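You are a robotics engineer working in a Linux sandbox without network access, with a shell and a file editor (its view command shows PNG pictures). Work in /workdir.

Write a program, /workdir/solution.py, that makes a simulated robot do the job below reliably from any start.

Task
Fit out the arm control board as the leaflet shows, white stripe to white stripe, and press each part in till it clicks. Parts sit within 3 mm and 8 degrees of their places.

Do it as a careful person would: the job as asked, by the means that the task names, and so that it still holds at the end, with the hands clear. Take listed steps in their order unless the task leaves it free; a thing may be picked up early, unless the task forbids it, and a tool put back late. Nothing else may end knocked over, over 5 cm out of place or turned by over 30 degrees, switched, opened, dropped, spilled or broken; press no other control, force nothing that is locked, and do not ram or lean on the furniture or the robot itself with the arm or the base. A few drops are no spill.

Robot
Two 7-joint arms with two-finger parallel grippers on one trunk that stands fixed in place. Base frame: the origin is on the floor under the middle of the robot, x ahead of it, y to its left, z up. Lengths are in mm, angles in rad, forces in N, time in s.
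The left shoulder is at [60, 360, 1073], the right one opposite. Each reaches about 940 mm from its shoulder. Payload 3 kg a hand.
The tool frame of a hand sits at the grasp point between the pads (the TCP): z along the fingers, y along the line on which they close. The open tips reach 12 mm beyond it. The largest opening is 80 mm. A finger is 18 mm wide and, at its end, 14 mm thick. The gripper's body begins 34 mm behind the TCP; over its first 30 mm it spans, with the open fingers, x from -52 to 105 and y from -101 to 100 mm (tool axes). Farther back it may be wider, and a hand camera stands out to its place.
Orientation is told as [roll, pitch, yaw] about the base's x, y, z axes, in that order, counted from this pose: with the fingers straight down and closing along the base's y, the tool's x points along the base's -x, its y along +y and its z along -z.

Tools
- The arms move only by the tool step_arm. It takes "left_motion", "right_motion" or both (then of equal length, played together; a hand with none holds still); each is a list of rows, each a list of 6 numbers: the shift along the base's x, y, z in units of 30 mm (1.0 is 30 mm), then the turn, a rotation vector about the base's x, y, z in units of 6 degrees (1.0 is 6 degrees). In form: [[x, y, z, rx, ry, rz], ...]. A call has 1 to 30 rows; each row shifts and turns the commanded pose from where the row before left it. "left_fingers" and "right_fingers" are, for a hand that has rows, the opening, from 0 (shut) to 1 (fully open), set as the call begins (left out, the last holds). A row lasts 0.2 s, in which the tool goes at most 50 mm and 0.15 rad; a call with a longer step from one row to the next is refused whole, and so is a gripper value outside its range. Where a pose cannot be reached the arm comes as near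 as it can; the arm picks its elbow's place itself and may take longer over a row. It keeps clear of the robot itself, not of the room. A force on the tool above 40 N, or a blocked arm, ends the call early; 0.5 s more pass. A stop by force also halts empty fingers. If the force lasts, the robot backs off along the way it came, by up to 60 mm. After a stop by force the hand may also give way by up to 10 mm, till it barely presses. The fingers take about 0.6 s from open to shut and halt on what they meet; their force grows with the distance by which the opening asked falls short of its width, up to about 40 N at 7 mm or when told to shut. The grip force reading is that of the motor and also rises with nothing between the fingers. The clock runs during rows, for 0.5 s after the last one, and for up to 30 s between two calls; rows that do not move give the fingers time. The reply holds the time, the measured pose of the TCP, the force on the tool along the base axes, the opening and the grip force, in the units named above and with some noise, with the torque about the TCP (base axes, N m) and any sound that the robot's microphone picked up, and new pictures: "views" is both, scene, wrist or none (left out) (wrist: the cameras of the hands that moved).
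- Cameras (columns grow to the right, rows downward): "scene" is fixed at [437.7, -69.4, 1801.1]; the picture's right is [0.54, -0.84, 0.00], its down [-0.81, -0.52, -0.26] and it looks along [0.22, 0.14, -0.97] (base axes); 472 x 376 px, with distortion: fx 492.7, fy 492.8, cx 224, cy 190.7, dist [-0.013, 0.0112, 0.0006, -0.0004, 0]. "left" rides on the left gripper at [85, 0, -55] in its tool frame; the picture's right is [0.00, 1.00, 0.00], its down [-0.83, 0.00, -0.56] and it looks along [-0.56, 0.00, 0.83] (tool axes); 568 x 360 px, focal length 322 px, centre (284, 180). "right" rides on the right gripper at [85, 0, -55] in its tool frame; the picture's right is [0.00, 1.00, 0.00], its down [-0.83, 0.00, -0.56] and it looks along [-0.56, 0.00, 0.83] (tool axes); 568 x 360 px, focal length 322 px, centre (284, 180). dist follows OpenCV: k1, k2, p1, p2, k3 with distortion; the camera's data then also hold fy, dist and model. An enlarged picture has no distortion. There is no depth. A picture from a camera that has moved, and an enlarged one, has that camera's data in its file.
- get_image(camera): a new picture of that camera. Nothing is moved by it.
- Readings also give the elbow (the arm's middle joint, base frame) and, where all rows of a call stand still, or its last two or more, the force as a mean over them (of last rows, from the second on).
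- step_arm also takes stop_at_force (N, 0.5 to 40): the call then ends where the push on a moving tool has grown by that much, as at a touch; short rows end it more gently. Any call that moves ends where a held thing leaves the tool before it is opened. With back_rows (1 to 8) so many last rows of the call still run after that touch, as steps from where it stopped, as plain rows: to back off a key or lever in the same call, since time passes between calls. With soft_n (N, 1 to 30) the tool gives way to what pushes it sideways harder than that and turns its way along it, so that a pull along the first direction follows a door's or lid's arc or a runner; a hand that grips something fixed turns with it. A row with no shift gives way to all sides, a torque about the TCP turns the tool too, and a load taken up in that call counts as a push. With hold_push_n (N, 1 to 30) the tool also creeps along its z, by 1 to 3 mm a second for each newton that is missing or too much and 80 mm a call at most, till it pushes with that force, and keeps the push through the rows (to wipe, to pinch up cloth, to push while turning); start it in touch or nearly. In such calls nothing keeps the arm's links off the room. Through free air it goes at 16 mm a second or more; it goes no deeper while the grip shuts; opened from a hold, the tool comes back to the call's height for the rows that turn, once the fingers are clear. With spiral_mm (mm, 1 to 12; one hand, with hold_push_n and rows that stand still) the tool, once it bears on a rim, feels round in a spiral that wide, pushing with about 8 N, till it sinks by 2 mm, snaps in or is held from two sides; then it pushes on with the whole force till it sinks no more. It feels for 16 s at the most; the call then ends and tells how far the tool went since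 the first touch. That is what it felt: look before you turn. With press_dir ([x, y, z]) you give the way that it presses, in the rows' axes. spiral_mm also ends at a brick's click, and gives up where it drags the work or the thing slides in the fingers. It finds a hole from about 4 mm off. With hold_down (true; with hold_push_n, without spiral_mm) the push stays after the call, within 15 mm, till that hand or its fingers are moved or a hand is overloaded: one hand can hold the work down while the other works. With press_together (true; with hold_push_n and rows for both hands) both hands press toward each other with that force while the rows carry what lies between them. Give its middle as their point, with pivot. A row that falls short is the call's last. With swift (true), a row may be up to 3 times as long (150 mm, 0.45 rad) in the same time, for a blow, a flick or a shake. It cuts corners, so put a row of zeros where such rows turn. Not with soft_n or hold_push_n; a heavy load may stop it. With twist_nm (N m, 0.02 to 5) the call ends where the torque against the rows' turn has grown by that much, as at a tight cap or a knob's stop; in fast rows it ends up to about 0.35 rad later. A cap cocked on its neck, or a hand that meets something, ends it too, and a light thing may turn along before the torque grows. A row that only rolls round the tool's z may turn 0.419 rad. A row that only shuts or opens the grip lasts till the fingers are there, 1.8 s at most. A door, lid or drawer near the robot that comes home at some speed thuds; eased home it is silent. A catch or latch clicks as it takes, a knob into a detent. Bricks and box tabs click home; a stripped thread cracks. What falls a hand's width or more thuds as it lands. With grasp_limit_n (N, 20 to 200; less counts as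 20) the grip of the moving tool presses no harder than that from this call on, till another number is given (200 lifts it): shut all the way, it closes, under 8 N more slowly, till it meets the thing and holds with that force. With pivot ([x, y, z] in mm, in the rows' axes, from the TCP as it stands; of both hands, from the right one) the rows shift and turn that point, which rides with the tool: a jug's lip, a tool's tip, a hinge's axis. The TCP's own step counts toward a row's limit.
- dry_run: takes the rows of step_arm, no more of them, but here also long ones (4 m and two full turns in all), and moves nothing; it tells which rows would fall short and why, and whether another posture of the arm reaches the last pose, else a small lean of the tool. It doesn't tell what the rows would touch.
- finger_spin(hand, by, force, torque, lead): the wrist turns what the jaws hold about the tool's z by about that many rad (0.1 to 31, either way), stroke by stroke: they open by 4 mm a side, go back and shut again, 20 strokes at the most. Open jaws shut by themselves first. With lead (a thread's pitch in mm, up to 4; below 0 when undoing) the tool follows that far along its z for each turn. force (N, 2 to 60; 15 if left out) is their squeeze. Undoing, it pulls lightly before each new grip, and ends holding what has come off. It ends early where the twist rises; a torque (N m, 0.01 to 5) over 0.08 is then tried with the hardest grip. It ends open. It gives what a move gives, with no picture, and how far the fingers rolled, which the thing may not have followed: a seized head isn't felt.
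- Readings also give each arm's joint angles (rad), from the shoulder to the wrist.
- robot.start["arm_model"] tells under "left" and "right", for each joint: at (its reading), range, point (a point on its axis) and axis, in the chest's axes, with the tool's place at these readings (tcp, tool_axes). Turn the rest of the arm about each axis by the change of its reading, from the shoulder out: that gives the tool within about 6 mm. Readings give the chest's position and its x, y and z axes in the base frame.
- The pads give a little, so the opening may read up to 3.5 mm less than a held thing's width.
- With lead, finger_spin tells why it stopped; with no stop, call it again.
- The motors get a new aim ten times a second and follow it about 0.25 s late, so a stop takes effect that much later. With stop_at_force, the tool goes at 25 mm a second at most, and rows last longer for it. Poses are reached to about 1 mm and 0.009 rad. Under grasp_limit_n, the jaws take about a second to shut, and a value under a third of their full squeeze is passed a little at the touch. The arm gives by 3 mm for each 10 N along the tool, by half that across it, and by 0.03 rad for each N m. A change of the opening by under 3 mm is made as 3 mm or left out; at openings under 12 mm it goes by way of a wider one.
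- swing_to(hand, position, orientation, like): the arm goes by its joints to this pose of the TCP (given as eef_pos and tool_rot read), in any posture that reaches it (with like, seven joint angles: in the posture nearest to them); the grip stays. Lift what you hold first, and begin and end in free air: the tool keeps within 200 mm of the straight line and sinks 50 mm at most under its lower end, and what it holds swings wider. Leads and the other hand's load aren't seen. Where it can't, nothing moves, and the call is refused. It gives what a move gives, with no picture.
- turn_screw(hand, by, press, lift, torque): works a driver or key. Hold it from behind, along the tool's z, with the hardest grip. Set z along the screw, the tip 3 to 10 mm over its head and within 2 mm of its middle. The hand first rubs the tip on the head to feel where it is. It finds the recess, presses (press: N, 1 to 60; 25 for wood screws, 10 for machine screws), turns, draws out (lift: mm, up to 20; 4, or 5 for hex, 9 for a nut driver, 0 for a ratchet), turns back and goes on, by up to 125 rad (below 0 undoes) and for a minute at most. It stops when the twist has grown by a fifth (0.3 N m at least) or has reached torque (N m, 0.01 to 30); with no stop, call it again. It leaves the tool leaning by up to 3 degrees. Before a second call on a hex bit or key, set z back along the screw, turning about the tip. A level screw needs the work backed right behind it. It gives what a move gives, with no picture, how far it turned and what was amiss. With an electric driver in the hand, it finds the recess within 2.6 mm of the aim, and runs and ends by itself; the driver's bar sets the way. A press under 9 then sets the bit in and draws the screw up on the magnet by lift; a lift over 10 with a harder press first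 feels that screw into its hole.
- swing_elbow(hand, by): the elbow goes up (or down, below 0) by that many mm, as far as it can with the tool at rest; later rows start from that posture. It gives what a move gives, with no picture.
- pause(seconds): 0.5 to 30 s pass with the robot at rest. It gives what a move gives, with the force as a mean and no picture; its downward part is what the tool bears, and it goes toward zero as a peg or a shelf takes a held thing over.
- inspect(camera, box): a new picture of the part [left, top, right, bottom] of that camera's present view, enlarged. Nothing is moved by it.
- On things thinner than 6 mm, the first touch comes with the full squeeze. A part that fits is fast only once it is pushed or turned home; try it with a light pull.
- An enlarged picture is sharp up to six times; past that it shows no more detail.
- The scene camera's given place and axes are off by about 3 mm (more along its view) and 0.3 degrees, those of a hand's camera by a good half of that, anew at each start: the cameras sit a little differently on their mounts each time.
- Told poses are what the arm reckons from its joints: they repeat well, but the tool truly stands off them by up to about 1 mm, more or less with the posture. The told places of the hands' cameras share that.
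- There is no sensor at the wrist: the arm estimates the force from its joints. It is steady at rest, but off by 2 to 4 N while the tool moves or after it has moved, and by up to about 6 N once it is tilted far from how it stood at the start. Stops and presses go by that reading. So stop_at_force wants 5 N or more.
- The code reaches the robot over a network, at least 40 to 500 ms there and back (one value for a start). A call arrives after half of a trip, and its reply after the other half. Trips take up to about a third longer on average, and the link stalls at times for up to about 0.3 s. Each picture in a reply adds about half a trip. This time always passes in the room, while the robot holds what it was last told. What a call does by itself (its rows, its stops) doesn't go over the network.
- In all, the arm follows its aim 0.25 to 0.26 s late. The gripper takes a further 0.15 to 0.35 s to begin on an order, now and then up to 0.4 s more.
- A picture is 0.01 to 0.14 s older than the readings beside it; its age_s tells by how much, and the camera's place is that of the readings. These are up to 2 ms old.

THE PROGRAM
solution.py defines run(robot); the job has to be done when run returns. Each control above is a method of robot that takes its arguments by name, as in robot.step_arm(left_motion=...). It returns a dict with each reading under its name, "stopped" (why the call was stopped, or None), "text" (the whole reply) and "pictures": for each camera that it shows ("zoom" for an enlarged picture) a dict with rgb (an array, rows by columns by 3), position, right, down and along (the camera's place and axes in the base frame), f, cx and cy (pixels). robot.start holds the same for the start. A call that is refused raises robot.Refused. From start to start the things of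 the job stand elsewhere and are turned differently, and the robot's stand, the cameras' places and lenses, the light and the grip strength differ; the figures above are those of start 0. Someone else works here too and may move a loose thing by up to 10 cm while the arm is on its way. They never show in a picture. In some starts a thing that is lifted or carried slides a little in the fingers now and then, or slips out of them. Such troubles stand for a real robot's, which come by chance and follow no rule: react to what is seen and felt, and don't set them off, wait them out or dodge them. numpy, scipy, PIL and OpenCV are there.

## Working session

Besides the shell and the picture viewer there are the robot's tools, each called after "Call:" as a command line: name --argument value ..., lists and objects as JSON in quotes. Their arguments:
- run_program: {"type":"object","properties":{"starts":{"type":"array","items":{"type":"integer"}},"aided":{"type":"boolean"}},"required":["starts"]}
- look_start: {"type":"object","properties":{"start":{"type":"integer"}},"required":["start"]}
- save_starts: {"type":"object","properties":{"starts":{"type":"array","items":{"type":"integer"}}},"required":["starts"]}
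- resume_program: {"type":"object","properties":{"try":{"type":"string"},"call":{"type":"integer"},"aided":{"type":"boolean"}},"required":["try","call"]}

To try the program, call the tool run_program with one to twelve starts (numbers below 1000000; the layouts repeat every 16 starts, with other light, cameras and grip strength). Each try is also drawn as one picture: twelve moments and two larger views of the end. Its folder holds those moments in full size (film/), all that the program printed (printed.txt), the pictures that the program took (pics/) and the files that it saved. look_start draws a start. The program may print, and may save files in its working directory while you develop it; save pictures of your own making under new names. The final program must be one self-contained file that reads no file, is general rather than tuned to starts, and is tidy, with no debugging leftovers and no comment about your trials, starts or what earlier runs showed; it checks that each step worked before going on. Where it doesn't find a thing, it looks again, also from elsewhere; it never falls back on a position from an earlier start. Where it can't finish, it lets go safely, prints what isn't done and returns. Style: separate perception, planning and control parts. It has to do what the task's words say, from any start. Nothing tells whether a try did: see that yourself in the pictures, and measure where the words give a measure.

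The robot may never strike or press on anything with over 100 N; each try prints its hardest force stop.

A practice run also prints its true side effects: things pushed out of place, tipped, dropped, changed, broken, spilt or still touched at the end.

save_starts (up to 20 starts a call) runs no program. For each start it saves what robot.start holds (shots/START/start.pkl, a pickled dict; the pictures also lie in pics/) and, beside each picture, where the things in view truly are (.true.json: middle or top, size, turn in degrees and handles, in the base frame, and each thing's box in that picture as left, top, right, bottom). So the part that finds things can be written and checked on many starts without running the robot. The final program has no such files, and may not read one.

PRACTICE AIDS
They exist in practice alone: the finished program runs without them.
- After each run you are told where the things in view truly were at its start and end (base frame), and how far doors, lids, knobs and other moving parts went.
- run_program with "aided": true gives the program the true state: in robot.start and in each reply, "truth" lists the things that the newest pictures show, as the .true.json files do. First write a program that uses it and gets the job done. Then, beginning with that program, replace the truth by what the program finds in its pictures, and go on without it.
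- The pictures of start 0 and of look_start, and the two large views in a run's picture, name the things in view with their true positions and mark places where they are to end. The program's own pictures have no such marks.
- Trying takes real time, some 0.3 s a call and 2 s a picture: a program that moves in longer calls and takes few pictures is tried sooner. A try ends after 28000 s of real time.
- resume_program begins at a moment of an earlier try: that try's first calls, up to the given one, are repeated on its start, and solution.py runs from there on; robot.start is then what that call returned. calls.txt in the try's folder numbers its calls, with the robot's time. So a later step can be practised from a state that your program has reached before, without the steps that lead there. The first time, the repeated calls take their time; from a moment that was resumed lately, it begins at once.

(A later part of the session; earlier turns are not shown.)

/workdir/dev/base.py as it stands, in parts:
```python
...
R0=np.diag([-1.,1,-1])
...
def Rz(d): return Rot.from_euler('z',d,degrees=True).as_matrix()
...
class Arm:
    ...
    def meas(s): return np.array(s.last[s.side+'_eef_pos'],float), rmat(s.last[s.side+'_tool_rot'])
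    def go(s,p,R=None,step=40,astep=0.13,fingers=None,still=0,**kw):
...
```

View /workdir/pics/a.png

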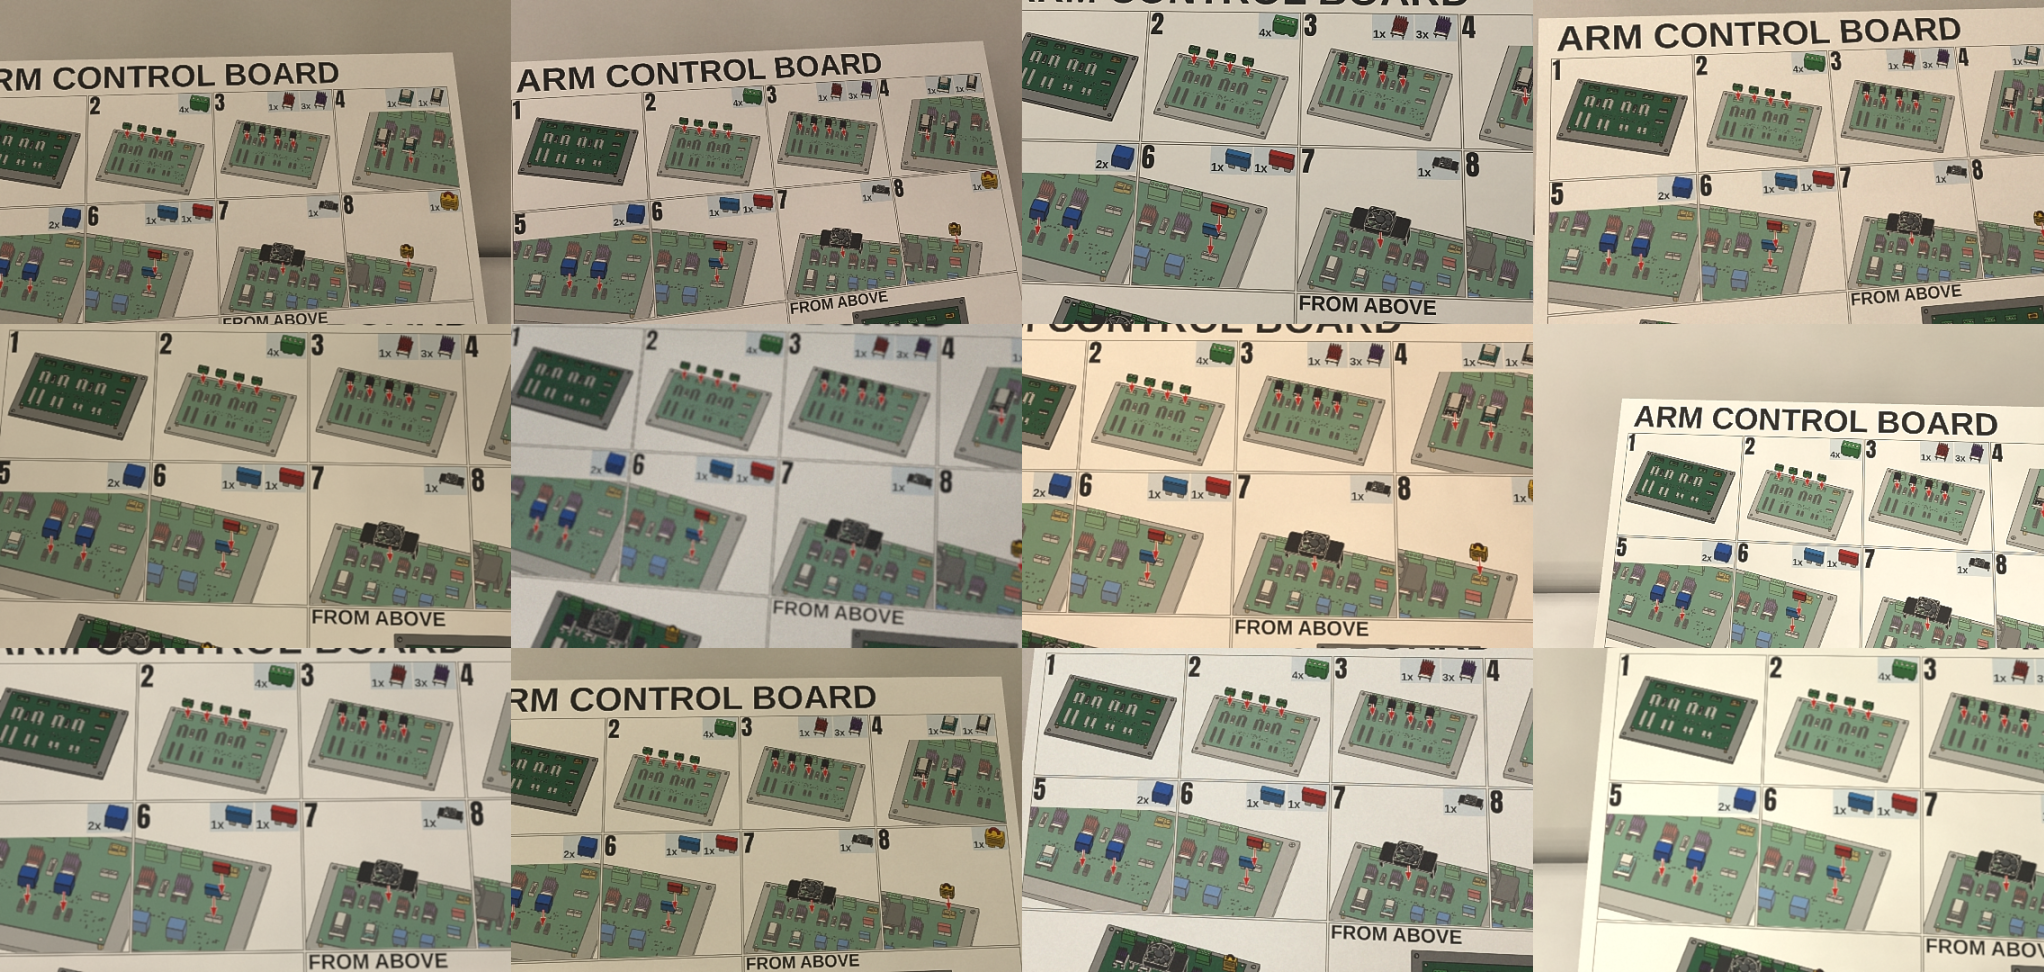

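View /workdir/pics/b.png

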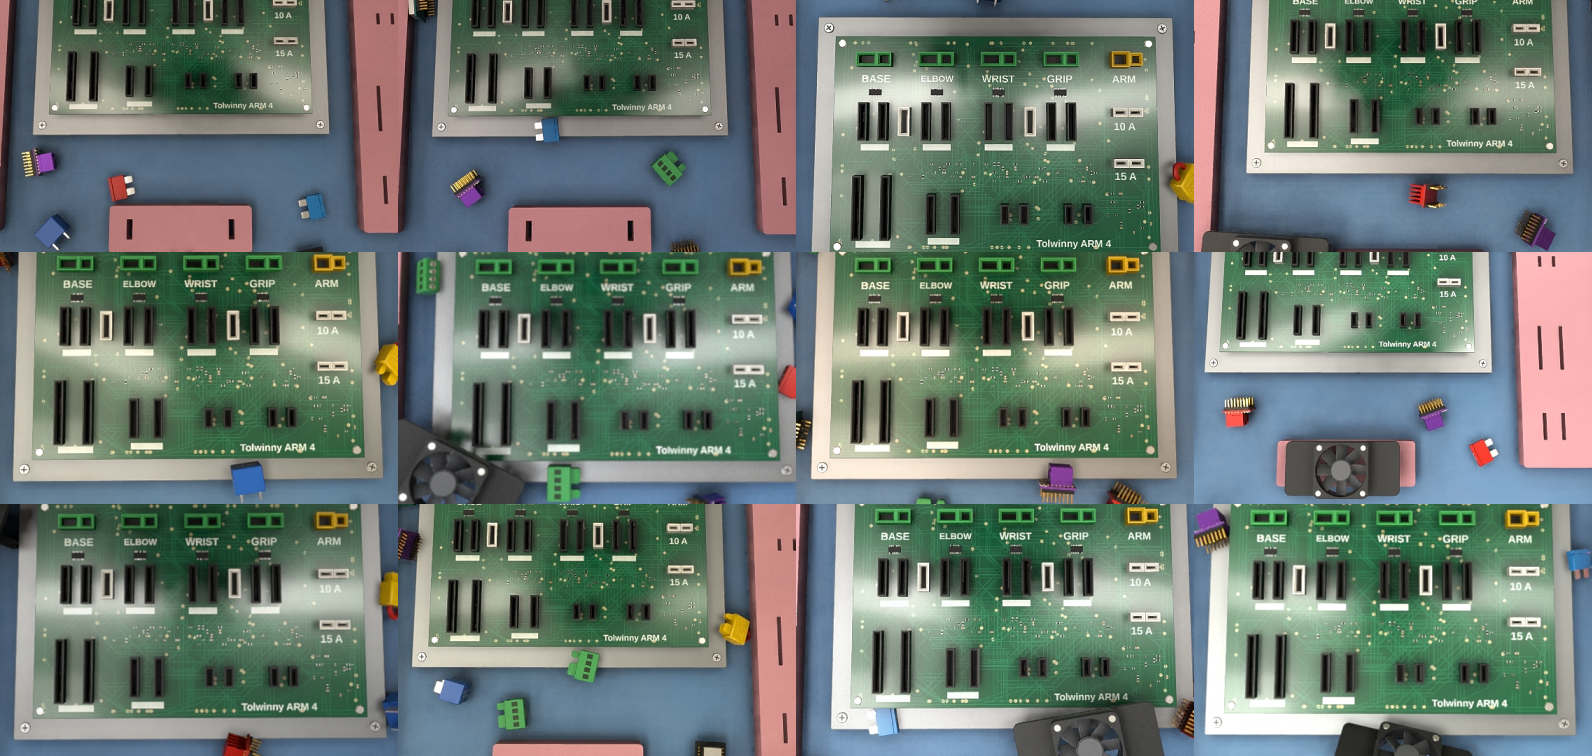

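```bash
cd /workdir
python3 - <<'E'
import pickle,glob,cv2,numpy as np
ds=sorted(glob.glob('runs/*/D.pkl'))
ref=pickle.load(open(ds[4],'rb'))['leafz']['rgb'][::-1,::-1,::-1]
sift=cv2.SIFT_create(); k0,d0=sift.detectAndCompute(ref.copy(),None); out=[]
for d in ds:
    im=pickle.load(open(d,'rb'))['leafz']['rgb'][::-1,::-1,::-1].copy()
    k,de=sift.detectAndCompute(im,None); m=[a for a,b in cv2.BFMatcher().knnMatch(de,d0,k=2) if a.distance<.75*b.distance]
    H,_=cv2.findHomography(np.float32([k[a.queryIdx].pt for a in m]),np.float32([k0[a.trainIdx].pt for a in m]),cv2.RANSAC,2)
    w=cv2.warpPerspective(im,np.diag([1.5,1.5,1])@H,(852,540),flags=cv2.INTER_CUBIC)[330:470,0:520].astype(float)
    w=w/w[:20,380:400].mean((0,1))*210
    g=w.mean(2,keepdims=True); out.append(np.clip(g+(w-g)*2,0,255).astype(np.uint8))
cv2.imwrite('pics/a.png',np.vstack([np.hstack(out[i:i+3]) for i in range(0,12,3)]))
E
cat dev/base.py > solution.py; cat >> solution.py <<'E'
def run(robot):
    R=Arm(robot,'right')
    rng=np.random.default_rng(0)
    def err(p,Q):
        m,M=R.meas(); return np.round(m-p,2),np.round(np.degrees(Rot.from_matrix(M@Q.T).as_rotvec()),2),R.last['right_contact_force']
    for k in range(4):
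        p=np.array([560,-100,860.])+rng.uniform(-50,50,3); Q=Rz(rng.uniform(-40,40))@R0
        R.go(p,Q); print('move',*err(p,Q))
        R.go(p,Q); print(' still',*err(p,Q))
        R.last=robot.pause(seconds=1); print(' pause',*err(p,Q))
        for i in range(3):
            m,M=R.meas(); R.go(R.p+(p-m),Q@M.T@R.R); print(' corr',*err(p,Q),np.round(R.p-p,2))
    for k in range(8):
        p=p+[0.3,0,0]; R.go(R.p+[0.3,0,0]); print('creep',*err(p,Q))
    for k in range(5):
        p=p+[0,0,-3]; R.go(R.p+[0,0,-3],step=1); print('down',*err(p,Q))
    for xy,z in(([480,-180],742),([640,-190],760)):
        R.go(xy+[z+60],R0,fingers=0.3);R.go(xy+[z+25],R0,still=2); print(R.last['right_contact_force'])
        r=R.go(xy+[z],R0,step=1,stop_at_force=6); print(r['text'])
        r=R.go(R.p,still=3); print(r['right_eef_pos'],r['right_mean force'])
        for i in range(5):
            r=R.go(R.p+[0,0,1],still=2); print(R.p, r['right_eef_pos'],r['right_contact_force'])
        R.go(R.p+[0,0,60])
E
```

```text
(no output)
```

Call:
run_program --starts '[0]' --aided true

```text
start 0: the program ran to its end; ended at 72 s after 57 calls; force stops 0; side effects: none; picture: runs/008_start0/film.png
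truly, at the start (base frame, mm): stepper driver middle [587.0, 150.0, 750.0], turned -78.0 degrees; motor plug middle [506.0, 241.0, 747.0], turned -32.0 degrees; stepper driver middle [474.0, 180.0, 750.0], turned -15.0 degrees; motor plug middle [823.0, 209.0, 747.0], turned -44.0 degrees; stepper driver middle [797.0, 148.0, 750.0], turned 91.0 degrees; motor plug middle [671.0, 308.0, 747.0], turned -6.0 degrees; stepper driver middle [584.0, 332.0, 750.0], turned -111.0 degrees; motor plug middle [482.0, 74.0, 747.0], turned -88.0 degrees; arming plug middle [833.0, -234.0, 747.0], turned -102.0 degrees; blade fuse middle [566.0, 84.0, 744.0], turned -167.0 degrees; blade fuse middle [550.0, -71.0, 744.0], turned 11.0 degrees; plug-in relay middle [507.0, 35.0, 754.0], turned -89.0 degrees; plug-in relay middle [531.0, 135.0, 750.0], turned 137.0 degrees; processor module middle [498.0, -70.0, 750.0], turned -78.0 degrees; network module middle [609.0, -256.0, 750.0], turned 99.0 degrees; cooling fan middle [490.0, 330.0, 762.0], turned 156.0 degrees
truly, at the end (base frame, mm): stepper driver middle [587.0, 150.0, 750.0], turned -78.0 degrees; motor plug middle [506.0, 241.0, 747.0], turned -32.0 degrees; stepper driver middle [474.0, 180.0, 750.0], turned -15.0 degrees; motor plug middle [823.0, 209.0, 747.0], turned -44.0 degrees; stepper driver middle [797.0, 148.0, 750.0], turned 91.0 degrees; motor plug middle [671.0, 308.0, 747.0], turned -6.0 degrees; stepper driver middle [584.0, 332.0, 750.0], turned -111.0 degrees; motor plug middle [482.0, 74.0, 747.0], turned -88.0 degrees; arming plug middle [833.0, -234.0, 747.0], turned -102.0 degrees; blade fuse middle [566.0, 84.0, 744.0], turned -167.0 degrees; blade fuse middle [550.0, -71.0, 744.0],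 turned 11.0 degrees; plug-in relay middle [507.0, 35.0, 754.0], turned -89.0 degrees; plug-in relay middle [531.0, 135.0, 750.0], turned 137.0 degrees; processor module middle [498.0, -70.0, 750.0], turned -78.0 degrees; network module middle [609.0, -256.0, 750.0], turned 99.0 degrees; cooling fan middle [490.0, 330.0, 762.0], turned 156.0 degrees
39.1, 339.0, 1384.0]
right_eef_pos: [480.7, -179.1, 754.2]
right_tool_rot: [0.0, 0.002, 0.003]
right_contact_force: [0.0, 0.5, -0.2]
right_torque: [0.0, 0.0, 0.21]
right_gripper_width: 23.8
right_gripper_force: 0.0
right_joint angles: [0.34, 0.454, 0.047, 2.485, -0.099, 0.206, 0.476]
right_elbow: [258.9, -285.1, 1321.1]
right joints allow a turn about the tool's z of: [2.443, -4.887]
chest position: [-0.0, -0.2, 1072.9]
chest axes: [[1.0, 0.0, 0.0], [0.0, 1.0, 0.0], [0.0, 0.0, 1.0]]
stopped in row 15 (right hand): the force on the tool changed by as much as was asked; the commanded pose now lies on the row's line, as far along as the tool got
[480.7, -179.0, 754.2] [-0.03, 0.51, -0.15]
[ 480.7 -179.1  755.2] [480.6, -178.9, 755.2] [0.4, -0.2, 0.6]
[ 480.7 -179.1  756.2] [480.9, -179.2, 756.2] [0.9, 0.6, 0.5]
[ 480.7 -179.1  757.2] [480.6, -179.1, 757.1] [1.2, 0.0, 0.1]
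[ 480.7 -179.1  758.2] [480.7, -179.2, 758.4] [-0.2, 0.7, 0.0]
[ 480.7 -179.1  759.2] [481.0, -179.1, 759.1] [0.0, 0.7, 1.1]
[0.3, 1.3, -1.0]
stopped stopped in row 20 (right hand): the force on the tool changed by as much as was asked; the commanded pose now lies on the row's line, as far along as the tool got
time_s: 63.3
left_eef_pos: [401.5, 401.9, 1011.9]
left_tool_rot: [0.0, 0.0, 0.0]
left_contact_force: [-0.5, 0.9, -2.1]
left_torque: [-0.16, -0.06, 0.02]
left_gripper_width: 79.9
left_gripper_force: 0.0
left_joint angles: [-0.168, -0.569, 0.047, 2.784, 0.031, 0.927, -0.147]
left_elbow: [-39.1, 339.0, 1384.0]
right_eef_pos: [639.3, -190.1, 768.0]
right_tool_rot: [0.002, -0.002, -0.005]
right_contact_force: [-1.2, 0.4, 0.7]
right_torque: [-0.08, -0.25, -0.08]
right_gripper_width: 23.8
right_gripper_force: 0.0
right_joint angles: [0.234, 0.66, 0.049, 1.981, -0.059, 0.499, 0.33]
right_elbow: [311.2, -296.1, 1272.0]
right joints allow a turn about the tool's z of: [2.443, -4.538]
chest position: [-0.0, -0.2, 1072.9]
chest axes: [[1.0, 0.0, 0.0], [0.0, 1.0, 0.0], [0.0, 0.0, 1.0]]
stopped in row 20 (right hand): the force on the tool changed by as much as was asked; the commanded pose now lies on the row's line, as far along as the tool got
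[639.4, -190.0, 768.1] [-1.1, 0.47, 0.84]
[ 639.3 -190.1  769. ] [639.3, -189.9, 769.1] [0.1, 1.3, 0.1]
[ 639.3 -190.1  770. ] [639.3, -189.9, 770.0] [-0.9, 1.0, 0.0]
[ 639.3 -190.1  771. ] [639.2, -190.1, 770.9] [0.2, 1.0, -0.7]
[ 639.3 -190.1  772. ] [639.5, -190.0, 772.0] [-0.4, 0.5, -0.3]
[ 639.3 -190.1  773. ] [639.4, -189.9, 772.9] [-1.6, 1.0, -0.1]
```

```bash
cd /workdir; D=$(ls -d runs/*_start0 | tail -1); cut -c1-300 $D/printed.txt | grep -v "^chest\|torque\|elbow\|^left"
```

```text
move [-0.7   0.02  0.1 ] [-0.16 -0.02  0.17] [0.1, 2.2, 0.1]
 still [-0.8   0.02  0.  ] [ 0.02 -0.16  0.18] [-0.9, 0.2, 0.8]
 pause [-0.7  -0.08  0.  ] [ 0.02 -0.16  0.18] [-1.0, 0.2, 0.8]
 corr [0.4  0.62 0.1 ] [ 0.02 -0.16  0.18] [-1.5, 0.3, 0.9] [ 0.7   0.08 -0.  ]
 corr [ 0.9  -0.28  0.2 ] [-0.31  0.25 -0.34] [-2.5, 3.4, -1.4] [ 0.29 -0.54 -0.11]
 corr [-0.6  -0.38  0.  ] [0.4  0.05 0.17] [-0.8, 1.9, -0.4] [-0.61 -0.26 -0.31]
move [ 0.27  0.02 -0.76] [-0.15  0.07  0.32] [-1.5, 1.6, -0.7]
 still [ 0.17  0.32 -0.46] [-0.05 -0.02  0.15] [-2.0, 1.7, -1.5]
 pause [ 0.17  0.32 -0.56] [-0.05 -0.02  0.15] [-1.9, 1.6, -1.5]
 corr [0.17 0.02 0.94] [-0.05 -0.02  0.15] [-1.6, 0.9, -1.0] [-0.17 -0.32  0.56]
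 corr [ 0.07  0.32 -0.26] [-0.11 -0.04 -0.37] [-1.3, 1.9, 0.0] [-0.35 -0.35 -0.37]
 corr [ 0.07  0.32 -0.16] [0.34 0.24 0.15] [0.1, 2.9, -0.4] [-0.42 -0.67 -0.11]
move [ 0.14  0.69 -0.19] [ 0.09 -0.07 -0.33] [-0.7, 1.1, -0.6]
 still [ 0.14  0.59 -0.29] [ 0.12 -0.03 -0.1 ] [-0.9, 1.1, -0.6]
 pause [ 0.04  0.59 -0.29] [ 0.12 -0.03 -0.1 ] [-0.9, 1.1, -0.5]
 corr [ 0.04  0.59 -0.29] [ 0.12 -0.03 -0.1 ] [-0.9, 1.1, -0.6] [-0.04 -0.59  0.29]
 corr [ 0.44 -0.61  0.21] [-0.34 -0.24  0.42] [1.0, 1.7, 0.0] [-0.08 -1.19  0.57]
 corr [0.14 0.09 0.01] [ 0.07  0.09 -0.1 ] [0.2, 2.5, 0.5] [-0.51 -0.58  0.36]
move [-0.34  0.34  0.23] [0.15 0.05 0.16] [-1.2, 3.1, 0.2]
 still [-0.14  0.64  0.43] [0.   0.   0.05] [-1.3, 3.4, -0.4]
 pause [-0.14  0.54  0.33] [0.   0.   0.05] [-1.3, 3.4, -0.4]
 corr [ 0.16 -0.46 -0.57] [ 0.1  -0.05  0.05] [-0.1, 1.5, 0.7] [ 0.14 -0.54 -0.33]
 corr [-0.04  0.34  0.23] [0.   0.   0.05] [0.0, 1.7, 0.3] [-0.02 -0.08  0.23]
 corr [0.06 0.34 0.13] [0.   0.   0.05] [0.1, 1.6, 0.3] [ 0.02 -0.42 -0.  ]
creep [-0.24  0.34  0.23] [0.   0.   0.05] [0.1, 1.7, 0.3]
creep [0.76 0.04 0.33] [0.   0.   0.05] [-0.7, 1.1, -0.4]
creep [0.36 0.04 0.23] [0.   0.   0.05] [-0.7, 1.1, -0.4]
creep [0.16 0.04 0.33] [ 0.1  -0.05  0.05] [-0.7, 1.1, -0.4]
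creep [-0.24  0.04  0.33] [0.   0.   0.05] [-0.7, 1.1, -0.3]
creep [0.26 0.64 0.43] [ 0.1  -0.05  0.05] [-1.9, 1.1, 0.6]
creep [-0.14  0.54  0.23] [0.   0.   0.05] [-1.9, 1.0, 0.6]
creep [-0.44  0.64  0.33] [ 0.1  -0.05  0.05] [-1.9, 0.9, 0.6]
down [ 0.16 -0.06 -0.07] [ 0.1  -0.05  0.05] [-0.6, 1.2, 0.2]
down [0.26 0.04 0.23] [ 0.1  -0.05  0.05] [-1.0, 0.4, -1.4]
down [0.36 0.04 0.63] [ 0.1  -0.05  0.05] [-1.8, 1.2, 0.4]
down [ 0.16 -0.16 -0.27] [0.   0.   0.05] [-1.0, 0.2, 0.4]
down [0.46 0.24 0.33] [ 0.1  -0.05  0.05] [-0.4, 1.2, 1.4]
[0.5, 2.3, -1.0]
stopped stopped in row 15 (right hand): the force on the tool changed by as much as was asked; the commanded pose now lies on the row's line, as far along as the tool got
time_s: 47.3
right_eef_pos: [480.7, -179.1, 754.2]
right_tool_rot: [0.0, 0.002, 0.003]
right_contact_force: [0.0, 0.5, -0.2]
right_gripper_width: 23.8
right_gripper_force: 0.0
right_joint angles: [0.34, 0.454, 0.047, 2.485, -0.099, 0.206, 0.476]
right joints allow a turn about the tool's z of: [2.443, -4.887]
stopped in row 15 (right hand): the force on the tool changed by as much as was asked; the commanded pose now lies on the row's line, as far along as the tool got
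[480.7, -179.0, 754.2] [-0.03, 0.51, -0.15]
[ 480.7 -179.1  755.2] [480.6, -178.9, 755.2] [0.4, -0.2, 0.6]
[ 480.7 -179.1  756.2] [480.9, -179.2, 756.2] [0.9, 0.6, 0.5]
[ 480.7 -179.1  757.2] [480.6, -179.1, 757.1] [1.2, 0.0, 0.1]
[ 480.7 -179.1  758.2] [480.7, -179.2, 758.4] [-0.2, 0.7, 0.0]
[ 480.7 -179.1  759.2] [481.0, -179.1, 759.1] [0.0, 0.7, 1.1]
[0.3, 1.3, -1.0]
stopped stopped in row 20 (right hand): the force on the tool changed by as much as was asked; the commanded pose now lies on the row's line, as far along as the tool got
time_s: 63.3
right_eef_pos: [639.3, -190.1, 768.0]
right_tool_rot: [0.002, -0.002, -0.005]
right_contact_force: [-1.2, 0.4, 0.7]
right_gripper_width: 23.8
right_gripper_force: 0.0
right_joint angles: [0.234, 0.66, 0.049, 1.981, -0.059, 0.499, 0.33]
right joints allow a turn about the tool's z of: [2.443, -4.538]
stopped in row 20 (right hand): the force on the tool changed by as much as was asked; the commanded pose now lies on the row's line, as far along as the tool got
[639.4, -190.0, 768.1] [-1.1, 0.47, 0.84]
[ 639.3 -190.1  769. ] [639.3, -189.9, 769.1] [0.1, 1.3, 0.1]
[ 639.3 -190.1  770. ] [639.3, -189.9, 770.0] [-0.9, 1.0, 0.0]
[ 639.3 -190.1  771. ] [639.2, -190.1, 770.9] [0.2, 1.0, -0.7]
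[ 639.3 -190.1  772. ] [639.5, -190.0, 772.0] [-0.4, 0.5, -0.3]
[ 639.3 -190.1  773. ] [639.4, -189.9, 772.9] [-1.6, 1.0, -0.1]
```

View /workdir/pics/a.png

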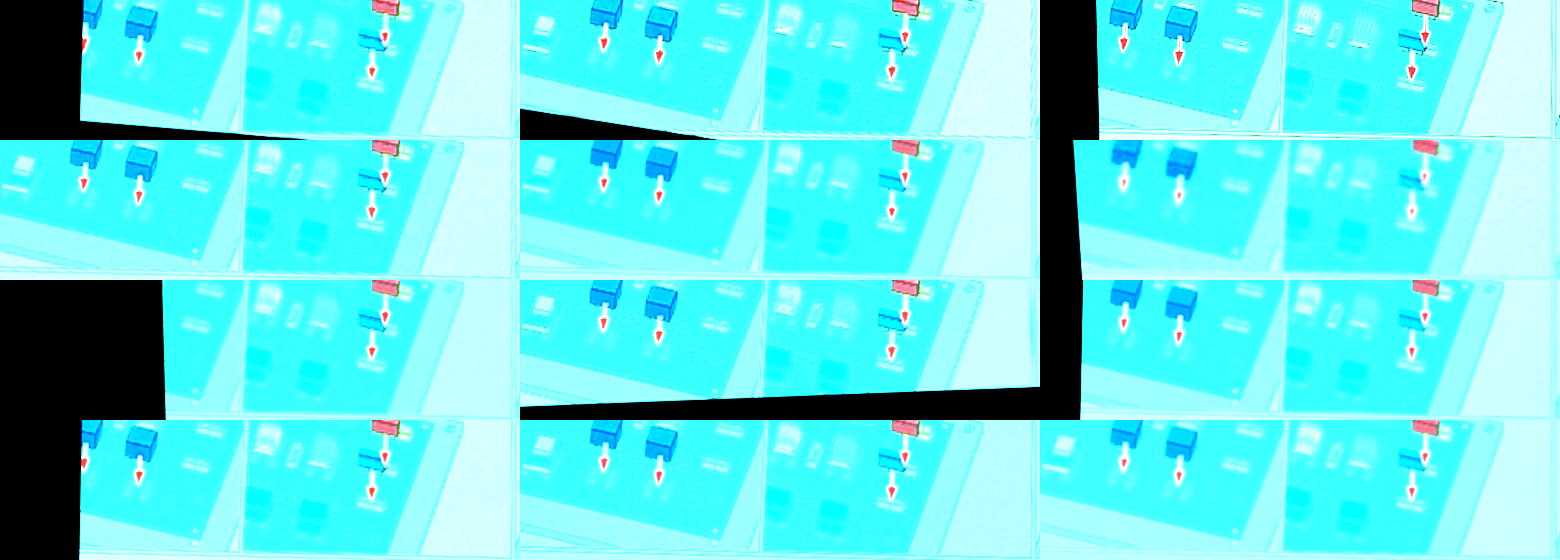

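```bash
mkdir -p /workdir/src && cd /workdir
cat > src/00_head.py <<'E'
"""Fit out the arm control board.

The parts lie strewn about, mostly on their sides.  Each one is measured with a hand camera,
picked up, passed from hand to hand until it is held from its top, and pressed into its socket.

Sections: geometry, models, perception, planning, control, the job.
Lengths are in mm.  A pose is a 4 x 4 matrix; poses are in the base frame unless named otherwise.
"""
import itertools
from dataclasses import dataclass, field
from functools import cached_property

import cv2
import numpy as np
from scipy.spatial import ConvexHull
from scipy.spatial.transform import Rotation

E
cat > src/10_geom.py <<'E'
# ======================================================================================
# Geometry
# ======================================================================================

UP = np.array([0.0, 0.0, 1.0])


def unit(v):
    v = np.asarray(v, float)
    return v / np.maximum(np.linalg.norm(v, axis=-1, keepdims=True), 1e-12)


def turn(axis, degrees):
    """Rotation matrix about 'x', 'y' or 'z'."""
    return Rotation.from_euler(axis, degrees, degrees=True).as_matrix()


def rotvec(matrix):
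    return Rotation.from_matrix(matrix).as_rotvec()


def from_rotvec(vector):
    return Rotation.from_rotvec(vector).as_matrix()


def pose(position=(0, 0, 0), rotation=np.eye(3)):
    position, rotation = np.asarray(position, float), np.asarray(rotation, float)
    out = np.zeros(np.broadcast_shapes(position.shape[:-1], rotation.shape[:-2]) + (4, 4))
    out[..., :3, :3], out[..., :3, 3], out[..., 3, 3] = rotation, position, 1.0
    return out


def inverse(frame):
    back = np.swapaxes(frame[..., :3, :3], -1, -2)
    return pose(-(back @ frame[..., :3, 3:])[..., 0], back)


def apply(frame, points):
    return np.asarray(points, float) @ frame[:3, :3].T + frame[:3, 3]


def shifted(frame, offset):
    """The pose moved by an offset along the base axes."""
    return pose(frame[..., :3, 3] + offset, frame[..., :3, :3])


def backed(frame, distance):
    """The tool pose drawn back along its fingers."""
    return frame @ pose((0, 0, -distance))


def difference(a, b):
    """Distance in mm and angle in degrees between two poses."""
    angle = np.linalg.norm(rotvec(a[:3, :3].T @ b[:3, :3]))
    return np.linalg.norm(a[:3, 3] - b[:3, 3]), np.degrees(angle)


def blend(a, b, shares):
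    """Poses on the straight way from a to b."""
    shares = np.asarray(shares, float)[:, None]
    spin = from_rotvec(shares * rotvec(b[:3, :3] @ a[:3, :3].T))
    return pose(a[:3, 3] + shares * (b[:3, 3] - a[:3, 3]), spin @ a[:3, :3])


@dataclass
class Boxes:
    """Oriented boxes; the last leading axis counts the boxes of one body."""
    centre: np.ndarray
    axes: np.ndarray
    half: np.ndarray

    @staticmethod
    def from_limits(limits):
        """From rows of (x0, x1, y0, y1, z0, z1)."""
        limits = np.asarray(limits, float)
        low, high = limits[..., 0::2], limits[..., 1::2]
        return Boxes((low + high) / 2, np.broadcast_to(np.eye(3), low.shape + (3,)), np.abs(high - low) / 2)

    @staticmethod
    def join(groups):
        return Boxes(*(np.concatenate([getattr(g, name) for g in groups]) for name in ("centre", "axes", "half")))

    def __getitem__(self, index):
        return Boxes(self.centre[index], self.axes[index], self.half[index])

    def placed(self, frames):
        rotation = frames[..., None, :3, :3]
        centre = (rotation @ self.centre[..., None])[..., 0] + frames[..., None, :3, 3]
        return Boxes(centre, rotation @ self.axes, np.broadcast_to(self.half, centre.shape))

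    def near(self, point, radius):
        local = np.abs(((point - self.centre)[:, None, :] @ self.axes)[:, 0])
        return self[np.linalg.norm(np.maximum(local - self.half, 0), axis=1) < radius]


def pair_gaps(a, b):
    """Width of the best separating slab between boxes a[i] and b[i]; below zero they overlap."""
    relative = np.swapaxes(a.axes, -1, -2) @ b.axes
    size = np.abs(relative)
    offset = ((b.centre - a.centre)[:, None, :] @ a.axes)[:, 0]
    gap = (np.abs(offset) - a.half - (size @ b.half[..., None])[..., 0]).max(1)
    offset_b = (offset[:, None, :] @ relative)[:, 0]
    gap = np.maximum(gap, (np.abs(offset_b) - b.half - (a.half[:, None, :] @ size)[:, 0]).max(1))
    rest_b = b.half[:, None, [1, 2, 0]] * size[:, :, [2, 0, 1]] + b.half[:, None, [2, 0, 1]] * size[:, :, [1, 2, 0]]
    for i, j, k in ((0, 1, 2), (1, 2, 0), (2, 0, 1)):
        length = np.sqrt(np.maximum(1 - relative[:, i] ** 2, 1e-9))
        reach = a.half[:, j, None] * size[:, k] + a.half[:, k, None] * size[:, j] + rest_b[:, i]
        apart = np.abs(offset[:, k, None] * relative[:, j] - offset[:, j, None] * relative[:, k]) - reach
        gap = np.maximum(gap, np.where(length > 0.05, apart / length, -1e9).max(1))
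    return gap


def gaps(bodies, obstacles, limit=12.0):
    """For each box of each body, its distance from the nearest obstacle, up to a limit."""
    shape = bodies.centre.shape[:-1]
    flat = Boxes(bodies.centre.reshape(-1, 3), bodies.axes.reshape(-1, 3, 3), bodies.half.reshape(-1, 3))
    radius = np.linalg.norm(flat.half, axis=1)
    out = np.full(len(radius), float(limit))
    for centre, axes, half in zip(obstacles.centre, obstacles.axes, obstacles.half):
        outside = np.maximum(np.abs((flat.centre - centre) @ axes) - half, 0)
        close = np.flatnonzero(np.linalg.norm(outside, axis=1) - radius < out)
        if len(close):
            other = Boxes(centre[None], axes[None], half[None])
            out[close] = np.minimum(out[close], pair_gaps(flat[close], other))
    return out.reshape(shape)


class Chain:
    """Kinematics of one arm, from the joint axes that the robot tells."""

    REST = np.array([0.3, 0.2, 0.1, 2.1, 0.0, 0.8, -0.8])
    STIFFNESS = np.array([0.0, 0.0, 1.0, 0.0, 0.1, 0.0, 0.1])
    LEVER = 300.0

    def __init__(self, model, chest):
        self.zero = np.array(model["at"])
        self.low, self.high = np.array(model["range"]).T
        self.points = apply(chest, model["point"])
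        self.axes = unit(np.array(model["axis"]) @ chest[:3, :3].T)
        self.tool = chest @ pose(model["tcp"], Rotation.from_matrix(np.array(model["tool_axes"]).T).as_matrix())

    def forward(self, joints):
        """Tool poses, with a point on each joint and its axis, for rows of joint angles."""
        rotation, shift = np.eye(3)[None], np.zeros((len(joints), 3))
        points, axes = [], []
        for point, axis, angle in zip(self.points, self.axes, (joints - self.zero).T):
            points.append(rotation @ point + shift)
            axes.append(np.broadcast_to(rotation @ axis, shift.shape))
            cross = np.cross(np.eye(3), axis)
            angle = angle[:, None, None]
            rotation = rotation @ (np.eye(3) + np.sin(angle) * cross + (1 - np.cos(angle)) * (cross @ cross))
            shift = points[-1] - rotation @ point
        return pose(shift, rotation) @ self.tool, np.stack(points, 1), np.stack(axes, 1)

    def solve(self, targets):
        """Joint angles for tool poses, and how far they stay from the limits (below zero: out of reach)."""
        joints = np.tile(self.REST, (len(targets), 1))
        middle = (self.low[6] + self.high[6]) / 2
        for step in range(26):
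            tools, points, axes = self.forward(joints)
            if step == 0:
                across = np.einsum("ni,nij->nj", targets[:, :3, 0], tools[:, :3, :3])
                joints[:, 6] += np.arctan2(across[:, 1], across[:, 0]) * (axes[:, 6] * tools[:, :3, 2]).sum(1)
                continue
            error = np.hstack([(targets[:, :3, 3] - tools[:, :3, 3]) / self.LEVER,
                               rotvec(targets[:, :3, :3] @ np.swapaxes(tools[:, :3, :3], 1, 2))])
            jacobian = np.concatenate([np.cross(axes, tools[:, None, :3, 3] - points) / self.LEVER, axes], 2)
            gram = np.swapaxes(jacobian, 1, 2) @ jacobian + 0.003 * np.eye(6)
            drift = np.zeros_like(joints)
            if step < 20:
                crowding = np.maximum(self.low + 0.3 - joints, 0) - np.maximum(joints - self.high + 0.3, 0)
                drift = 0.3 * self.STIFFNESS * (self.REST - joints) + (0.8 * crowding if step > 9 else 0)
            wanted = error - (drift[:, None, :] @ jacobian)[:, 0]
            move = drift + (jacobian @ np.linalg.solve(gram, wanted[..., None]))[..., 0]
            joints += move / np.maximum(1, np.abs(move).max(1, keepdims=True) / 0.5)
            if step < 10:
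                joints[:, 6] = (joints[:, 6] - middle + np.pi) % (2 * np.pi) - np.pi + middle
            joints[:, :6] = np.clip(joints[:, :6], self.low[:6], self.high[:6])
        room = np.minimum(joints - self.low, self.high - joints)
        room[:, 3] = np.minimum(room[:, 3], joints[:, 3] - 0.62)
        return joints, np.where(np.abs(error).max(1) < 0.01, room.min(1), -1.0)


E
cat > dev/probe_base.py <<'E'
import pickle,time
R0=np.diag([-1.,1,-1])
MOUNT=pose((85,0,-55),Rotation.from_matrix(np.array([[0,1,0],[-0.8268,0,-0.5625],[-0.5625,0,0.8268]]).T).as_matrix())
class PArm:
    def __init__(s,robot,side):
        s.r=robot; s.side=side; s.last=robot.start
        st=robot.start
        s.chain=Chain(st['arm_model'][side],pose(st['chest position'],np.array(st['chest axes']).T))
        s.cmd=s.meas()
    def meas(s): return pose(s.last[s.side+'_eef_pos'],Rotation.from_euler('xyz',s.last[s.side+'_tool_rot']).as_matrix()@R0)
    def play(s,poses,fingers=None,still=0,**kw):
        poses=list(poses)+[poses[-1]]*still
        while poses:
            ch=poses[:30]; poses=poses[30:]; rows=[]; prev=s.cmd
            for T in ch:
                rows.append(list((T[:3,3]-prev[:3,3])/30)+list(np.degrees(rotvec(T[:3,:3]@prev[:3,:3].T))/6)); prev=T
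            a={s.side+'_motion':rows}
            if fingers is not None: a[s.side+'_fingers']=fingers
            s.last=s.r.step_arm(**a,**kw); s.cmd=prev
            extra=[l for l in s.last['text'].split('\n') if not l.startswith(('left_','right_','chest','time','left joints','right joints'))]
            if extra: print('  NOTE',extra)
            if s.last['stopped'] or difference(s.meas(),s.cmd)[0]>8:
                s.cmd=s.meas(); break
        return s.last
    def line(s,T,step=40,**kw):
        d,a=difference(s.cmd,T); n=max(1,int(np.ceil(max(d/step,a/8))))
        return s.play(blend(s.cmd,T,np.arange(1,n+1)/n),**kw)
    def go(s,T,**kw):
        q0=np.array(s.last[s.side+'_joint angles']); q1,room=s.chain.solve(T[None]); q1=q1[0]
        if room[0]<0: print('unreachable'); return None
        n=int(max(difference(s.cmd,T)[0]/40,np.abs(q1-q0)[[0,4,6]].sum()/.13,difference(s.cmd,T)[1]/7))+2
        t=np.arange(0,n+1)/n
        F=s.chain.forward(q0+t[:,None]*(q1-q0))[0]
        C=blend(inverse(F[0])@s.cmd,inverse(F[-1])@T,t)
        P=pose(s.cmd[:3,3]+t[:,None]*(T[:3,3]-s.cmd[:3,3]),(F@C)[:,:3,:3])
        return s.play(P[1:],**kw)
    def look(s,P,mag):
        c=apply(inverse(s.meas()@MOUNT),P); u,v=284+321.9*c[0]/c[2],180+321.9*c[1]/c[2]
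        w,h=284/mag,180/mag; u=np.clip(u,w,568-w); v=np.clip(v,h,360-h)
        r=s.r.inspect(camera=s.side,box=[round(u-w),round(v-h),round(u+w),round(v+h)])
        p=r['pictures']['zoom']; p['tool']=s.meas(); p['side']=s.side
        return p
def viewpose(P,dist,yaw,pitch):
    R=turn('z',yaw)@turn('y',pitch)@R0
    T=pose((0,0,0),R); c=T@MOUNT
    return shifted(T,np.array(P,float)-dist*c[:3,2]-c[:3,3])
E
cat src/00_head.py src/10_geom.py dev/probe_base.py > solution.py; cat >> solution.py <<'E'
def run(robot):
    import os; print(os.cpu_count(),os.getcwd(),os.uname())
    A={s:PArm(robot,s) for s in('left','right')}
    park={'left':pose((380,480,1000),R0),'right':pose((380,-480,1000),R0)}
    T=robot.start['truth']; D=[]
    pick=lambda n,i=0:[t for t in T if t['name']==n][i]
    jobs={'right':[pick('motor plug',3),pick('blade fuse',1),pick('plug-in relay',1),pick('processor module'),pick('network module')],
          'left':[pick('stepper driver',1),pick('cooling fan')]}
    A['left'].go(park['left'])
    for side in('right','left'):
        a=A[side]
        for t in jobs[side]:
            for yaw,pitch in((0,32),(0,-15),(-70,0),(-140,-10),(70,-10),(150,0)):
                if side=='left': yaw=-yaw
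                big=t['name']=='cooling fan'
                if a.go(viewpose(t['centre'],215 if pitch<20 else 190,yaw+7,pitch),still=2) is None: continue
                D.append((t,a.look(t['centre'],3 if big else 6)))
        if side=='right':
            for P,mag in (([696,37,760],1.5),([650,-20,760],4),([730,-20,760],4),([700,10,760],4),([650,90,760],4),([720,90,760],4)):
                for yaw,pitch in((0,0),(70,-10),(150,20)):
                    if a.go(viewpose(P,230,yaw,pitch),still=2) is None: continue
                    D.append((dict(name='board',centre=P),a.look(P,mag)))
        a.go(park[side])
    pickle.dump(D,open('D.pkl','wb'))
E
cat > /tmp/t.py <<'E'
exec(open('solution.py').read())
st=pickle.load(open('shots/0/start.pkl','rb'))
class R: start=st
for side in('left','right'):
    a=PArm(R,side)
    print(np.round(a.chain.forward(np.array([st[side+'_joint angles']]))[0][0]-a.meas(),2)[:3,3])
    Ts=np.array([pose(p,turn('z',y)@R0) for p in([550,37,790],[743,115,790],[743,-5,790]) for y in(0,90,180,-90)])
    t=time.time(); q,r=a.chain.solve(Ts); print(time.time()-t); print(np.round(np.c_[q,r],2))
t=time.time(); a.chain.solve(np.repeat(Ts,50,0)); print(time.time()-t)
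E
python3 /tmp/t.py
```

```text
[-0.34  0.01 -0.26]
0.014345884323120117
[[ 0.57  0.57  0.02  2.06 -0.02  0.5   0.59  0.97]
 [ 0.89  0.6  -0.29  2.05  0.33  0.53  1.93  0.14]
 [ 0.39  0.58  0.18  2.06 -0.2   0.51 -2.42  0.98]
 [ 0.48  0.58  0.1   2.06 -0.11  0.51 -0.91  0.98]
 [ 0.32  0.92  0.03  1.41 -0.04  0.82  0.36  0.79]
 [ 0.43  0.92 -0.12  1.41  0.13  0.82  1.85  0.23]
 [ 0.21  0.93  0.17  1.4  -0.19  0.83 -2.7   0.78]
 [ 0.26  0.92  0.1   1.41 -0.11  0.82 -1.17  0.79]
 [ 0.46  1.11  0.04  1.04 -0.05  0.99  0.51  0.42]
 [ 0.6   1.12 -0.18  1.03  0.19  1.    1.98  0.09]
 [ 0.4   1.12  0.15  1.04 -0.16  1.   -2.59  0.42]
 [ 0.43  1.12  0.1   1.04 -0.11  0.99 -1.04  0.42]]
[ 0.38 -0.47 -0.6 ]
0.01596975326538086
[[ 0.66  0.67  0.02  1.88 -0.02  0.59  0.69  1.06]
 [ 0.58  0.67  0.1   1.88 -0.11  0.59 -0.82  1.06]
 [ 0.5   0.68  0.18  1.88 -0.2   0.6  -2.33  1.05]
 [ 1.03  0.71 -0.36  1.87  0.39  0.63  2.    0.08]
 [ 0.59  1.3   0.05  0.68 -0.05  1.15  0.62 -1.  ]
 [ 0.58  1.3   0.06  0.68 -0.06  1.15 -0.95 -1.  ]
 [ 0.58  1.3   0.08  0.68 -0.08  1.15 -2.51 -1.  ]
 [ 0.63  1.3  -0.05  0.68  0.06  1.15  2.16 -1.  ]
 [ 0.45  1.09  0.04  1.08 -0.05  0.97  0.5   0.46]
 [ 0.42  1.09  0.1   1.08 -0.11  0.97 -1.05  0.46]
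 [ 0.38  1.1   0.16  1.08 -0.17  0.98 -2.59  0.46]
 [ 0.59  1.1  -0.18  1.08  0.19  0.98  1.97  0.11]]
0.07405352592468262
```

Call:
run_program --starts '[0]' --aided true

```text
start 0: the program ran to its end; ended at 337 s after 130 calls; force stops 0; side effects: none; picture: runs/009_start0/film.png
truly, at the start (base frame, mm): stepper driver middle [587.0, 150.0, 750.0], turned -78.0 degrees; motor plug middle [506.0, 241.0, 747.0], turned -32.0 degrees; stepper driver middle [474.0, 180.0, 750.0], turned -15.0 degrees; motor plug middle [823.0, 209.0, 747.0], turned -44.0 degrees; stepper driver middle [797.0, 148.0, 750.0], turned 91.0 degrees; motor plug middle [671.0, 308.0, 747.0], turned -6.0 degrees; stepper driver middle [584.0, 332.0, 750.0], turned -111.0 degrees; motor plug middle [482.0, 74.0, 747.0], turned -88.0 degrees; arming plug middle [833.0, -234.0, 747.0], turned -102.0 degrees; blade fuse middle [566.0, 84.0, 744.0], turned -167.0 degrees; blade fuse middle [550.0, -71.0, 744.0], turned 11.0 degrees; plug-in relay middle [507.0, 35.0, 754.0], turned -89.0 degrees; plug-in relay middle [531.0, 135.0, 750.0], turned 137.0 degrees; processor module middle [498.0, -70.0, 750.0], turned -78.0 degrees; network module middle [609.0, -256.0, 750.0], turned 99.0 degrees; cooling fan middle [490.0, 330.0, 762.0], turned 156.0 degrees
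truly, at the end (base frame, mm): stepper driver middle [587.0, 150.0, 750.0], turned -78.0 degrees; motor plug middle [506.0, 241.0, 747.0], turned -32.0 degrees; stepper driver middle [474.0, 180.0, 750.0], turned -15.0 degrees; motor plug middle [823.0, 209.0, 747.0], turned -44.0 degrees; stepper driver middle [797.0, 148.0, 750.0], turned 91.0 degrees; motor plug middle [671.0, 308.0, 747.0], turned -6.0 degrees; stepper driver middle [584.0, 332.0, 750.0], turned -111.0 degrees; motor plug middle [482.0, 74.0, 747.0], turned -88.0 degrees; arming plug middle [833.0, -234.0, 747.0], turned -102.0 degrees; blade fuse middle [566.0, 84.0, 744.0], turned -167.0 degrees; blade fuse middle [550.0, -71.0, 744.0], turned 11.0 degrees; plug-in relay middle [507.0, 35.0, 754.0], turned -89.0 degrees; plug-in relay middle [531.0, 135.0, 750.0], turned 137.0 degrees; processor module middle [498.0, -70.0, 750.0], turned -78.0 degrees; network module middle [609.0, -256.0, 750.0], turned 99.0 degrees; cooling fan middle [490.0, 330.0, 762.0], turned 156.0 degrees
2 /workdir/runs/009_start0 posix.uname_result(sysname='Linux', nodename='vm', release='7.3.0-fc-v793', version='#1 SMP PREEMPT_DYNAMIC Tue Jan  1 00:00:00 UTC 1980', machine='x86_64')
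unreachable
```

```bash
cd /workdir; D=$(ls -d runs/*_start0 | tail -1); echo $D; cut -c1-250 $D/printed.txt; mkdir -p data; cp $D/D.pkl data/m0.pkl; python3 - <<'E'
import pickle,cv2,numpy as np
D=pickle.load(open('data/m0.pkl','rb'))
print([(i,t['name'][:5]) for i,(t,p) in enumerate(D)])
ims=[p['rgb'][::-1,::-1,::-1][:,104:464] for t,p in D if t['name']!='board']
ims=[cv2.resize(i,None,fx=.7,fy=.7,interpolation=cv2.INTER_AREA) for i in ims]
while len(ims)%6: ims.append(ims[0]*0)
cv2.imwrite('pics/a.png',np.vstack([np.hstack(ims[i:i+6]) for i in range(0,len(ims),6)]))
E
```

```text
runs/009_start0
2 /workdir/runs/009_start0 posix.uname_result(sysname='Linux', nodename='vm', release='7.3.0-fc-v793', version='#1 SMP PREEMPT_DYNAMIC Tue Jan  1 00:00:00 UTC 1980', machine='x86_64')
unreachable
[(0, 'motor'), (1, 'motor'), (2, 'motor'), (3, 'motor'), (4, 'motor'), (5, 'motor'), (6, 'blade'), (7, 'blade'), (8, 'blade'), (9, 'blade'), (10, 'blade'), (11, 'blade'), (12, 'plug-'), (13, 'plug-'), (14, 'plug-'), (15, 'plug-'), (16, 'plug-'), (17, 'proce'), (18, 'proce'), (19, 'proce'), (20, 'proce'), (21, 'proce'), (22, 'proce'), (23, 'netwo'), (24, 'netwo'), (25, 'netwo'), (26, 'netwo'), (27, 'netwo'), (28, 'netwo'), (29, 'board'), (30, 'board'), (31, 'board'), (32, 'board'), (33, 'board'), (34, 'board'), (35, 'board'), (36, 'board'), (37, 'board'), (38, 'board'), (39, 'board'), (40, 'board'), (41, 'board'), (42, 'board'), (43, 'board'), (44, 'board'), (45, 'board'), (46, 'board'), (47, 'stepp'), (48, 'stepp'), (49, 'stepp'), (50, 'stepp'), (51, 'stepp'), (52, 'stepp'), (53, 'cooli'), (54, 'cooli'), (55, 'cooli'), (56, 'cooli'), (57, 'cooli'), (58, 'cooli')]
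```

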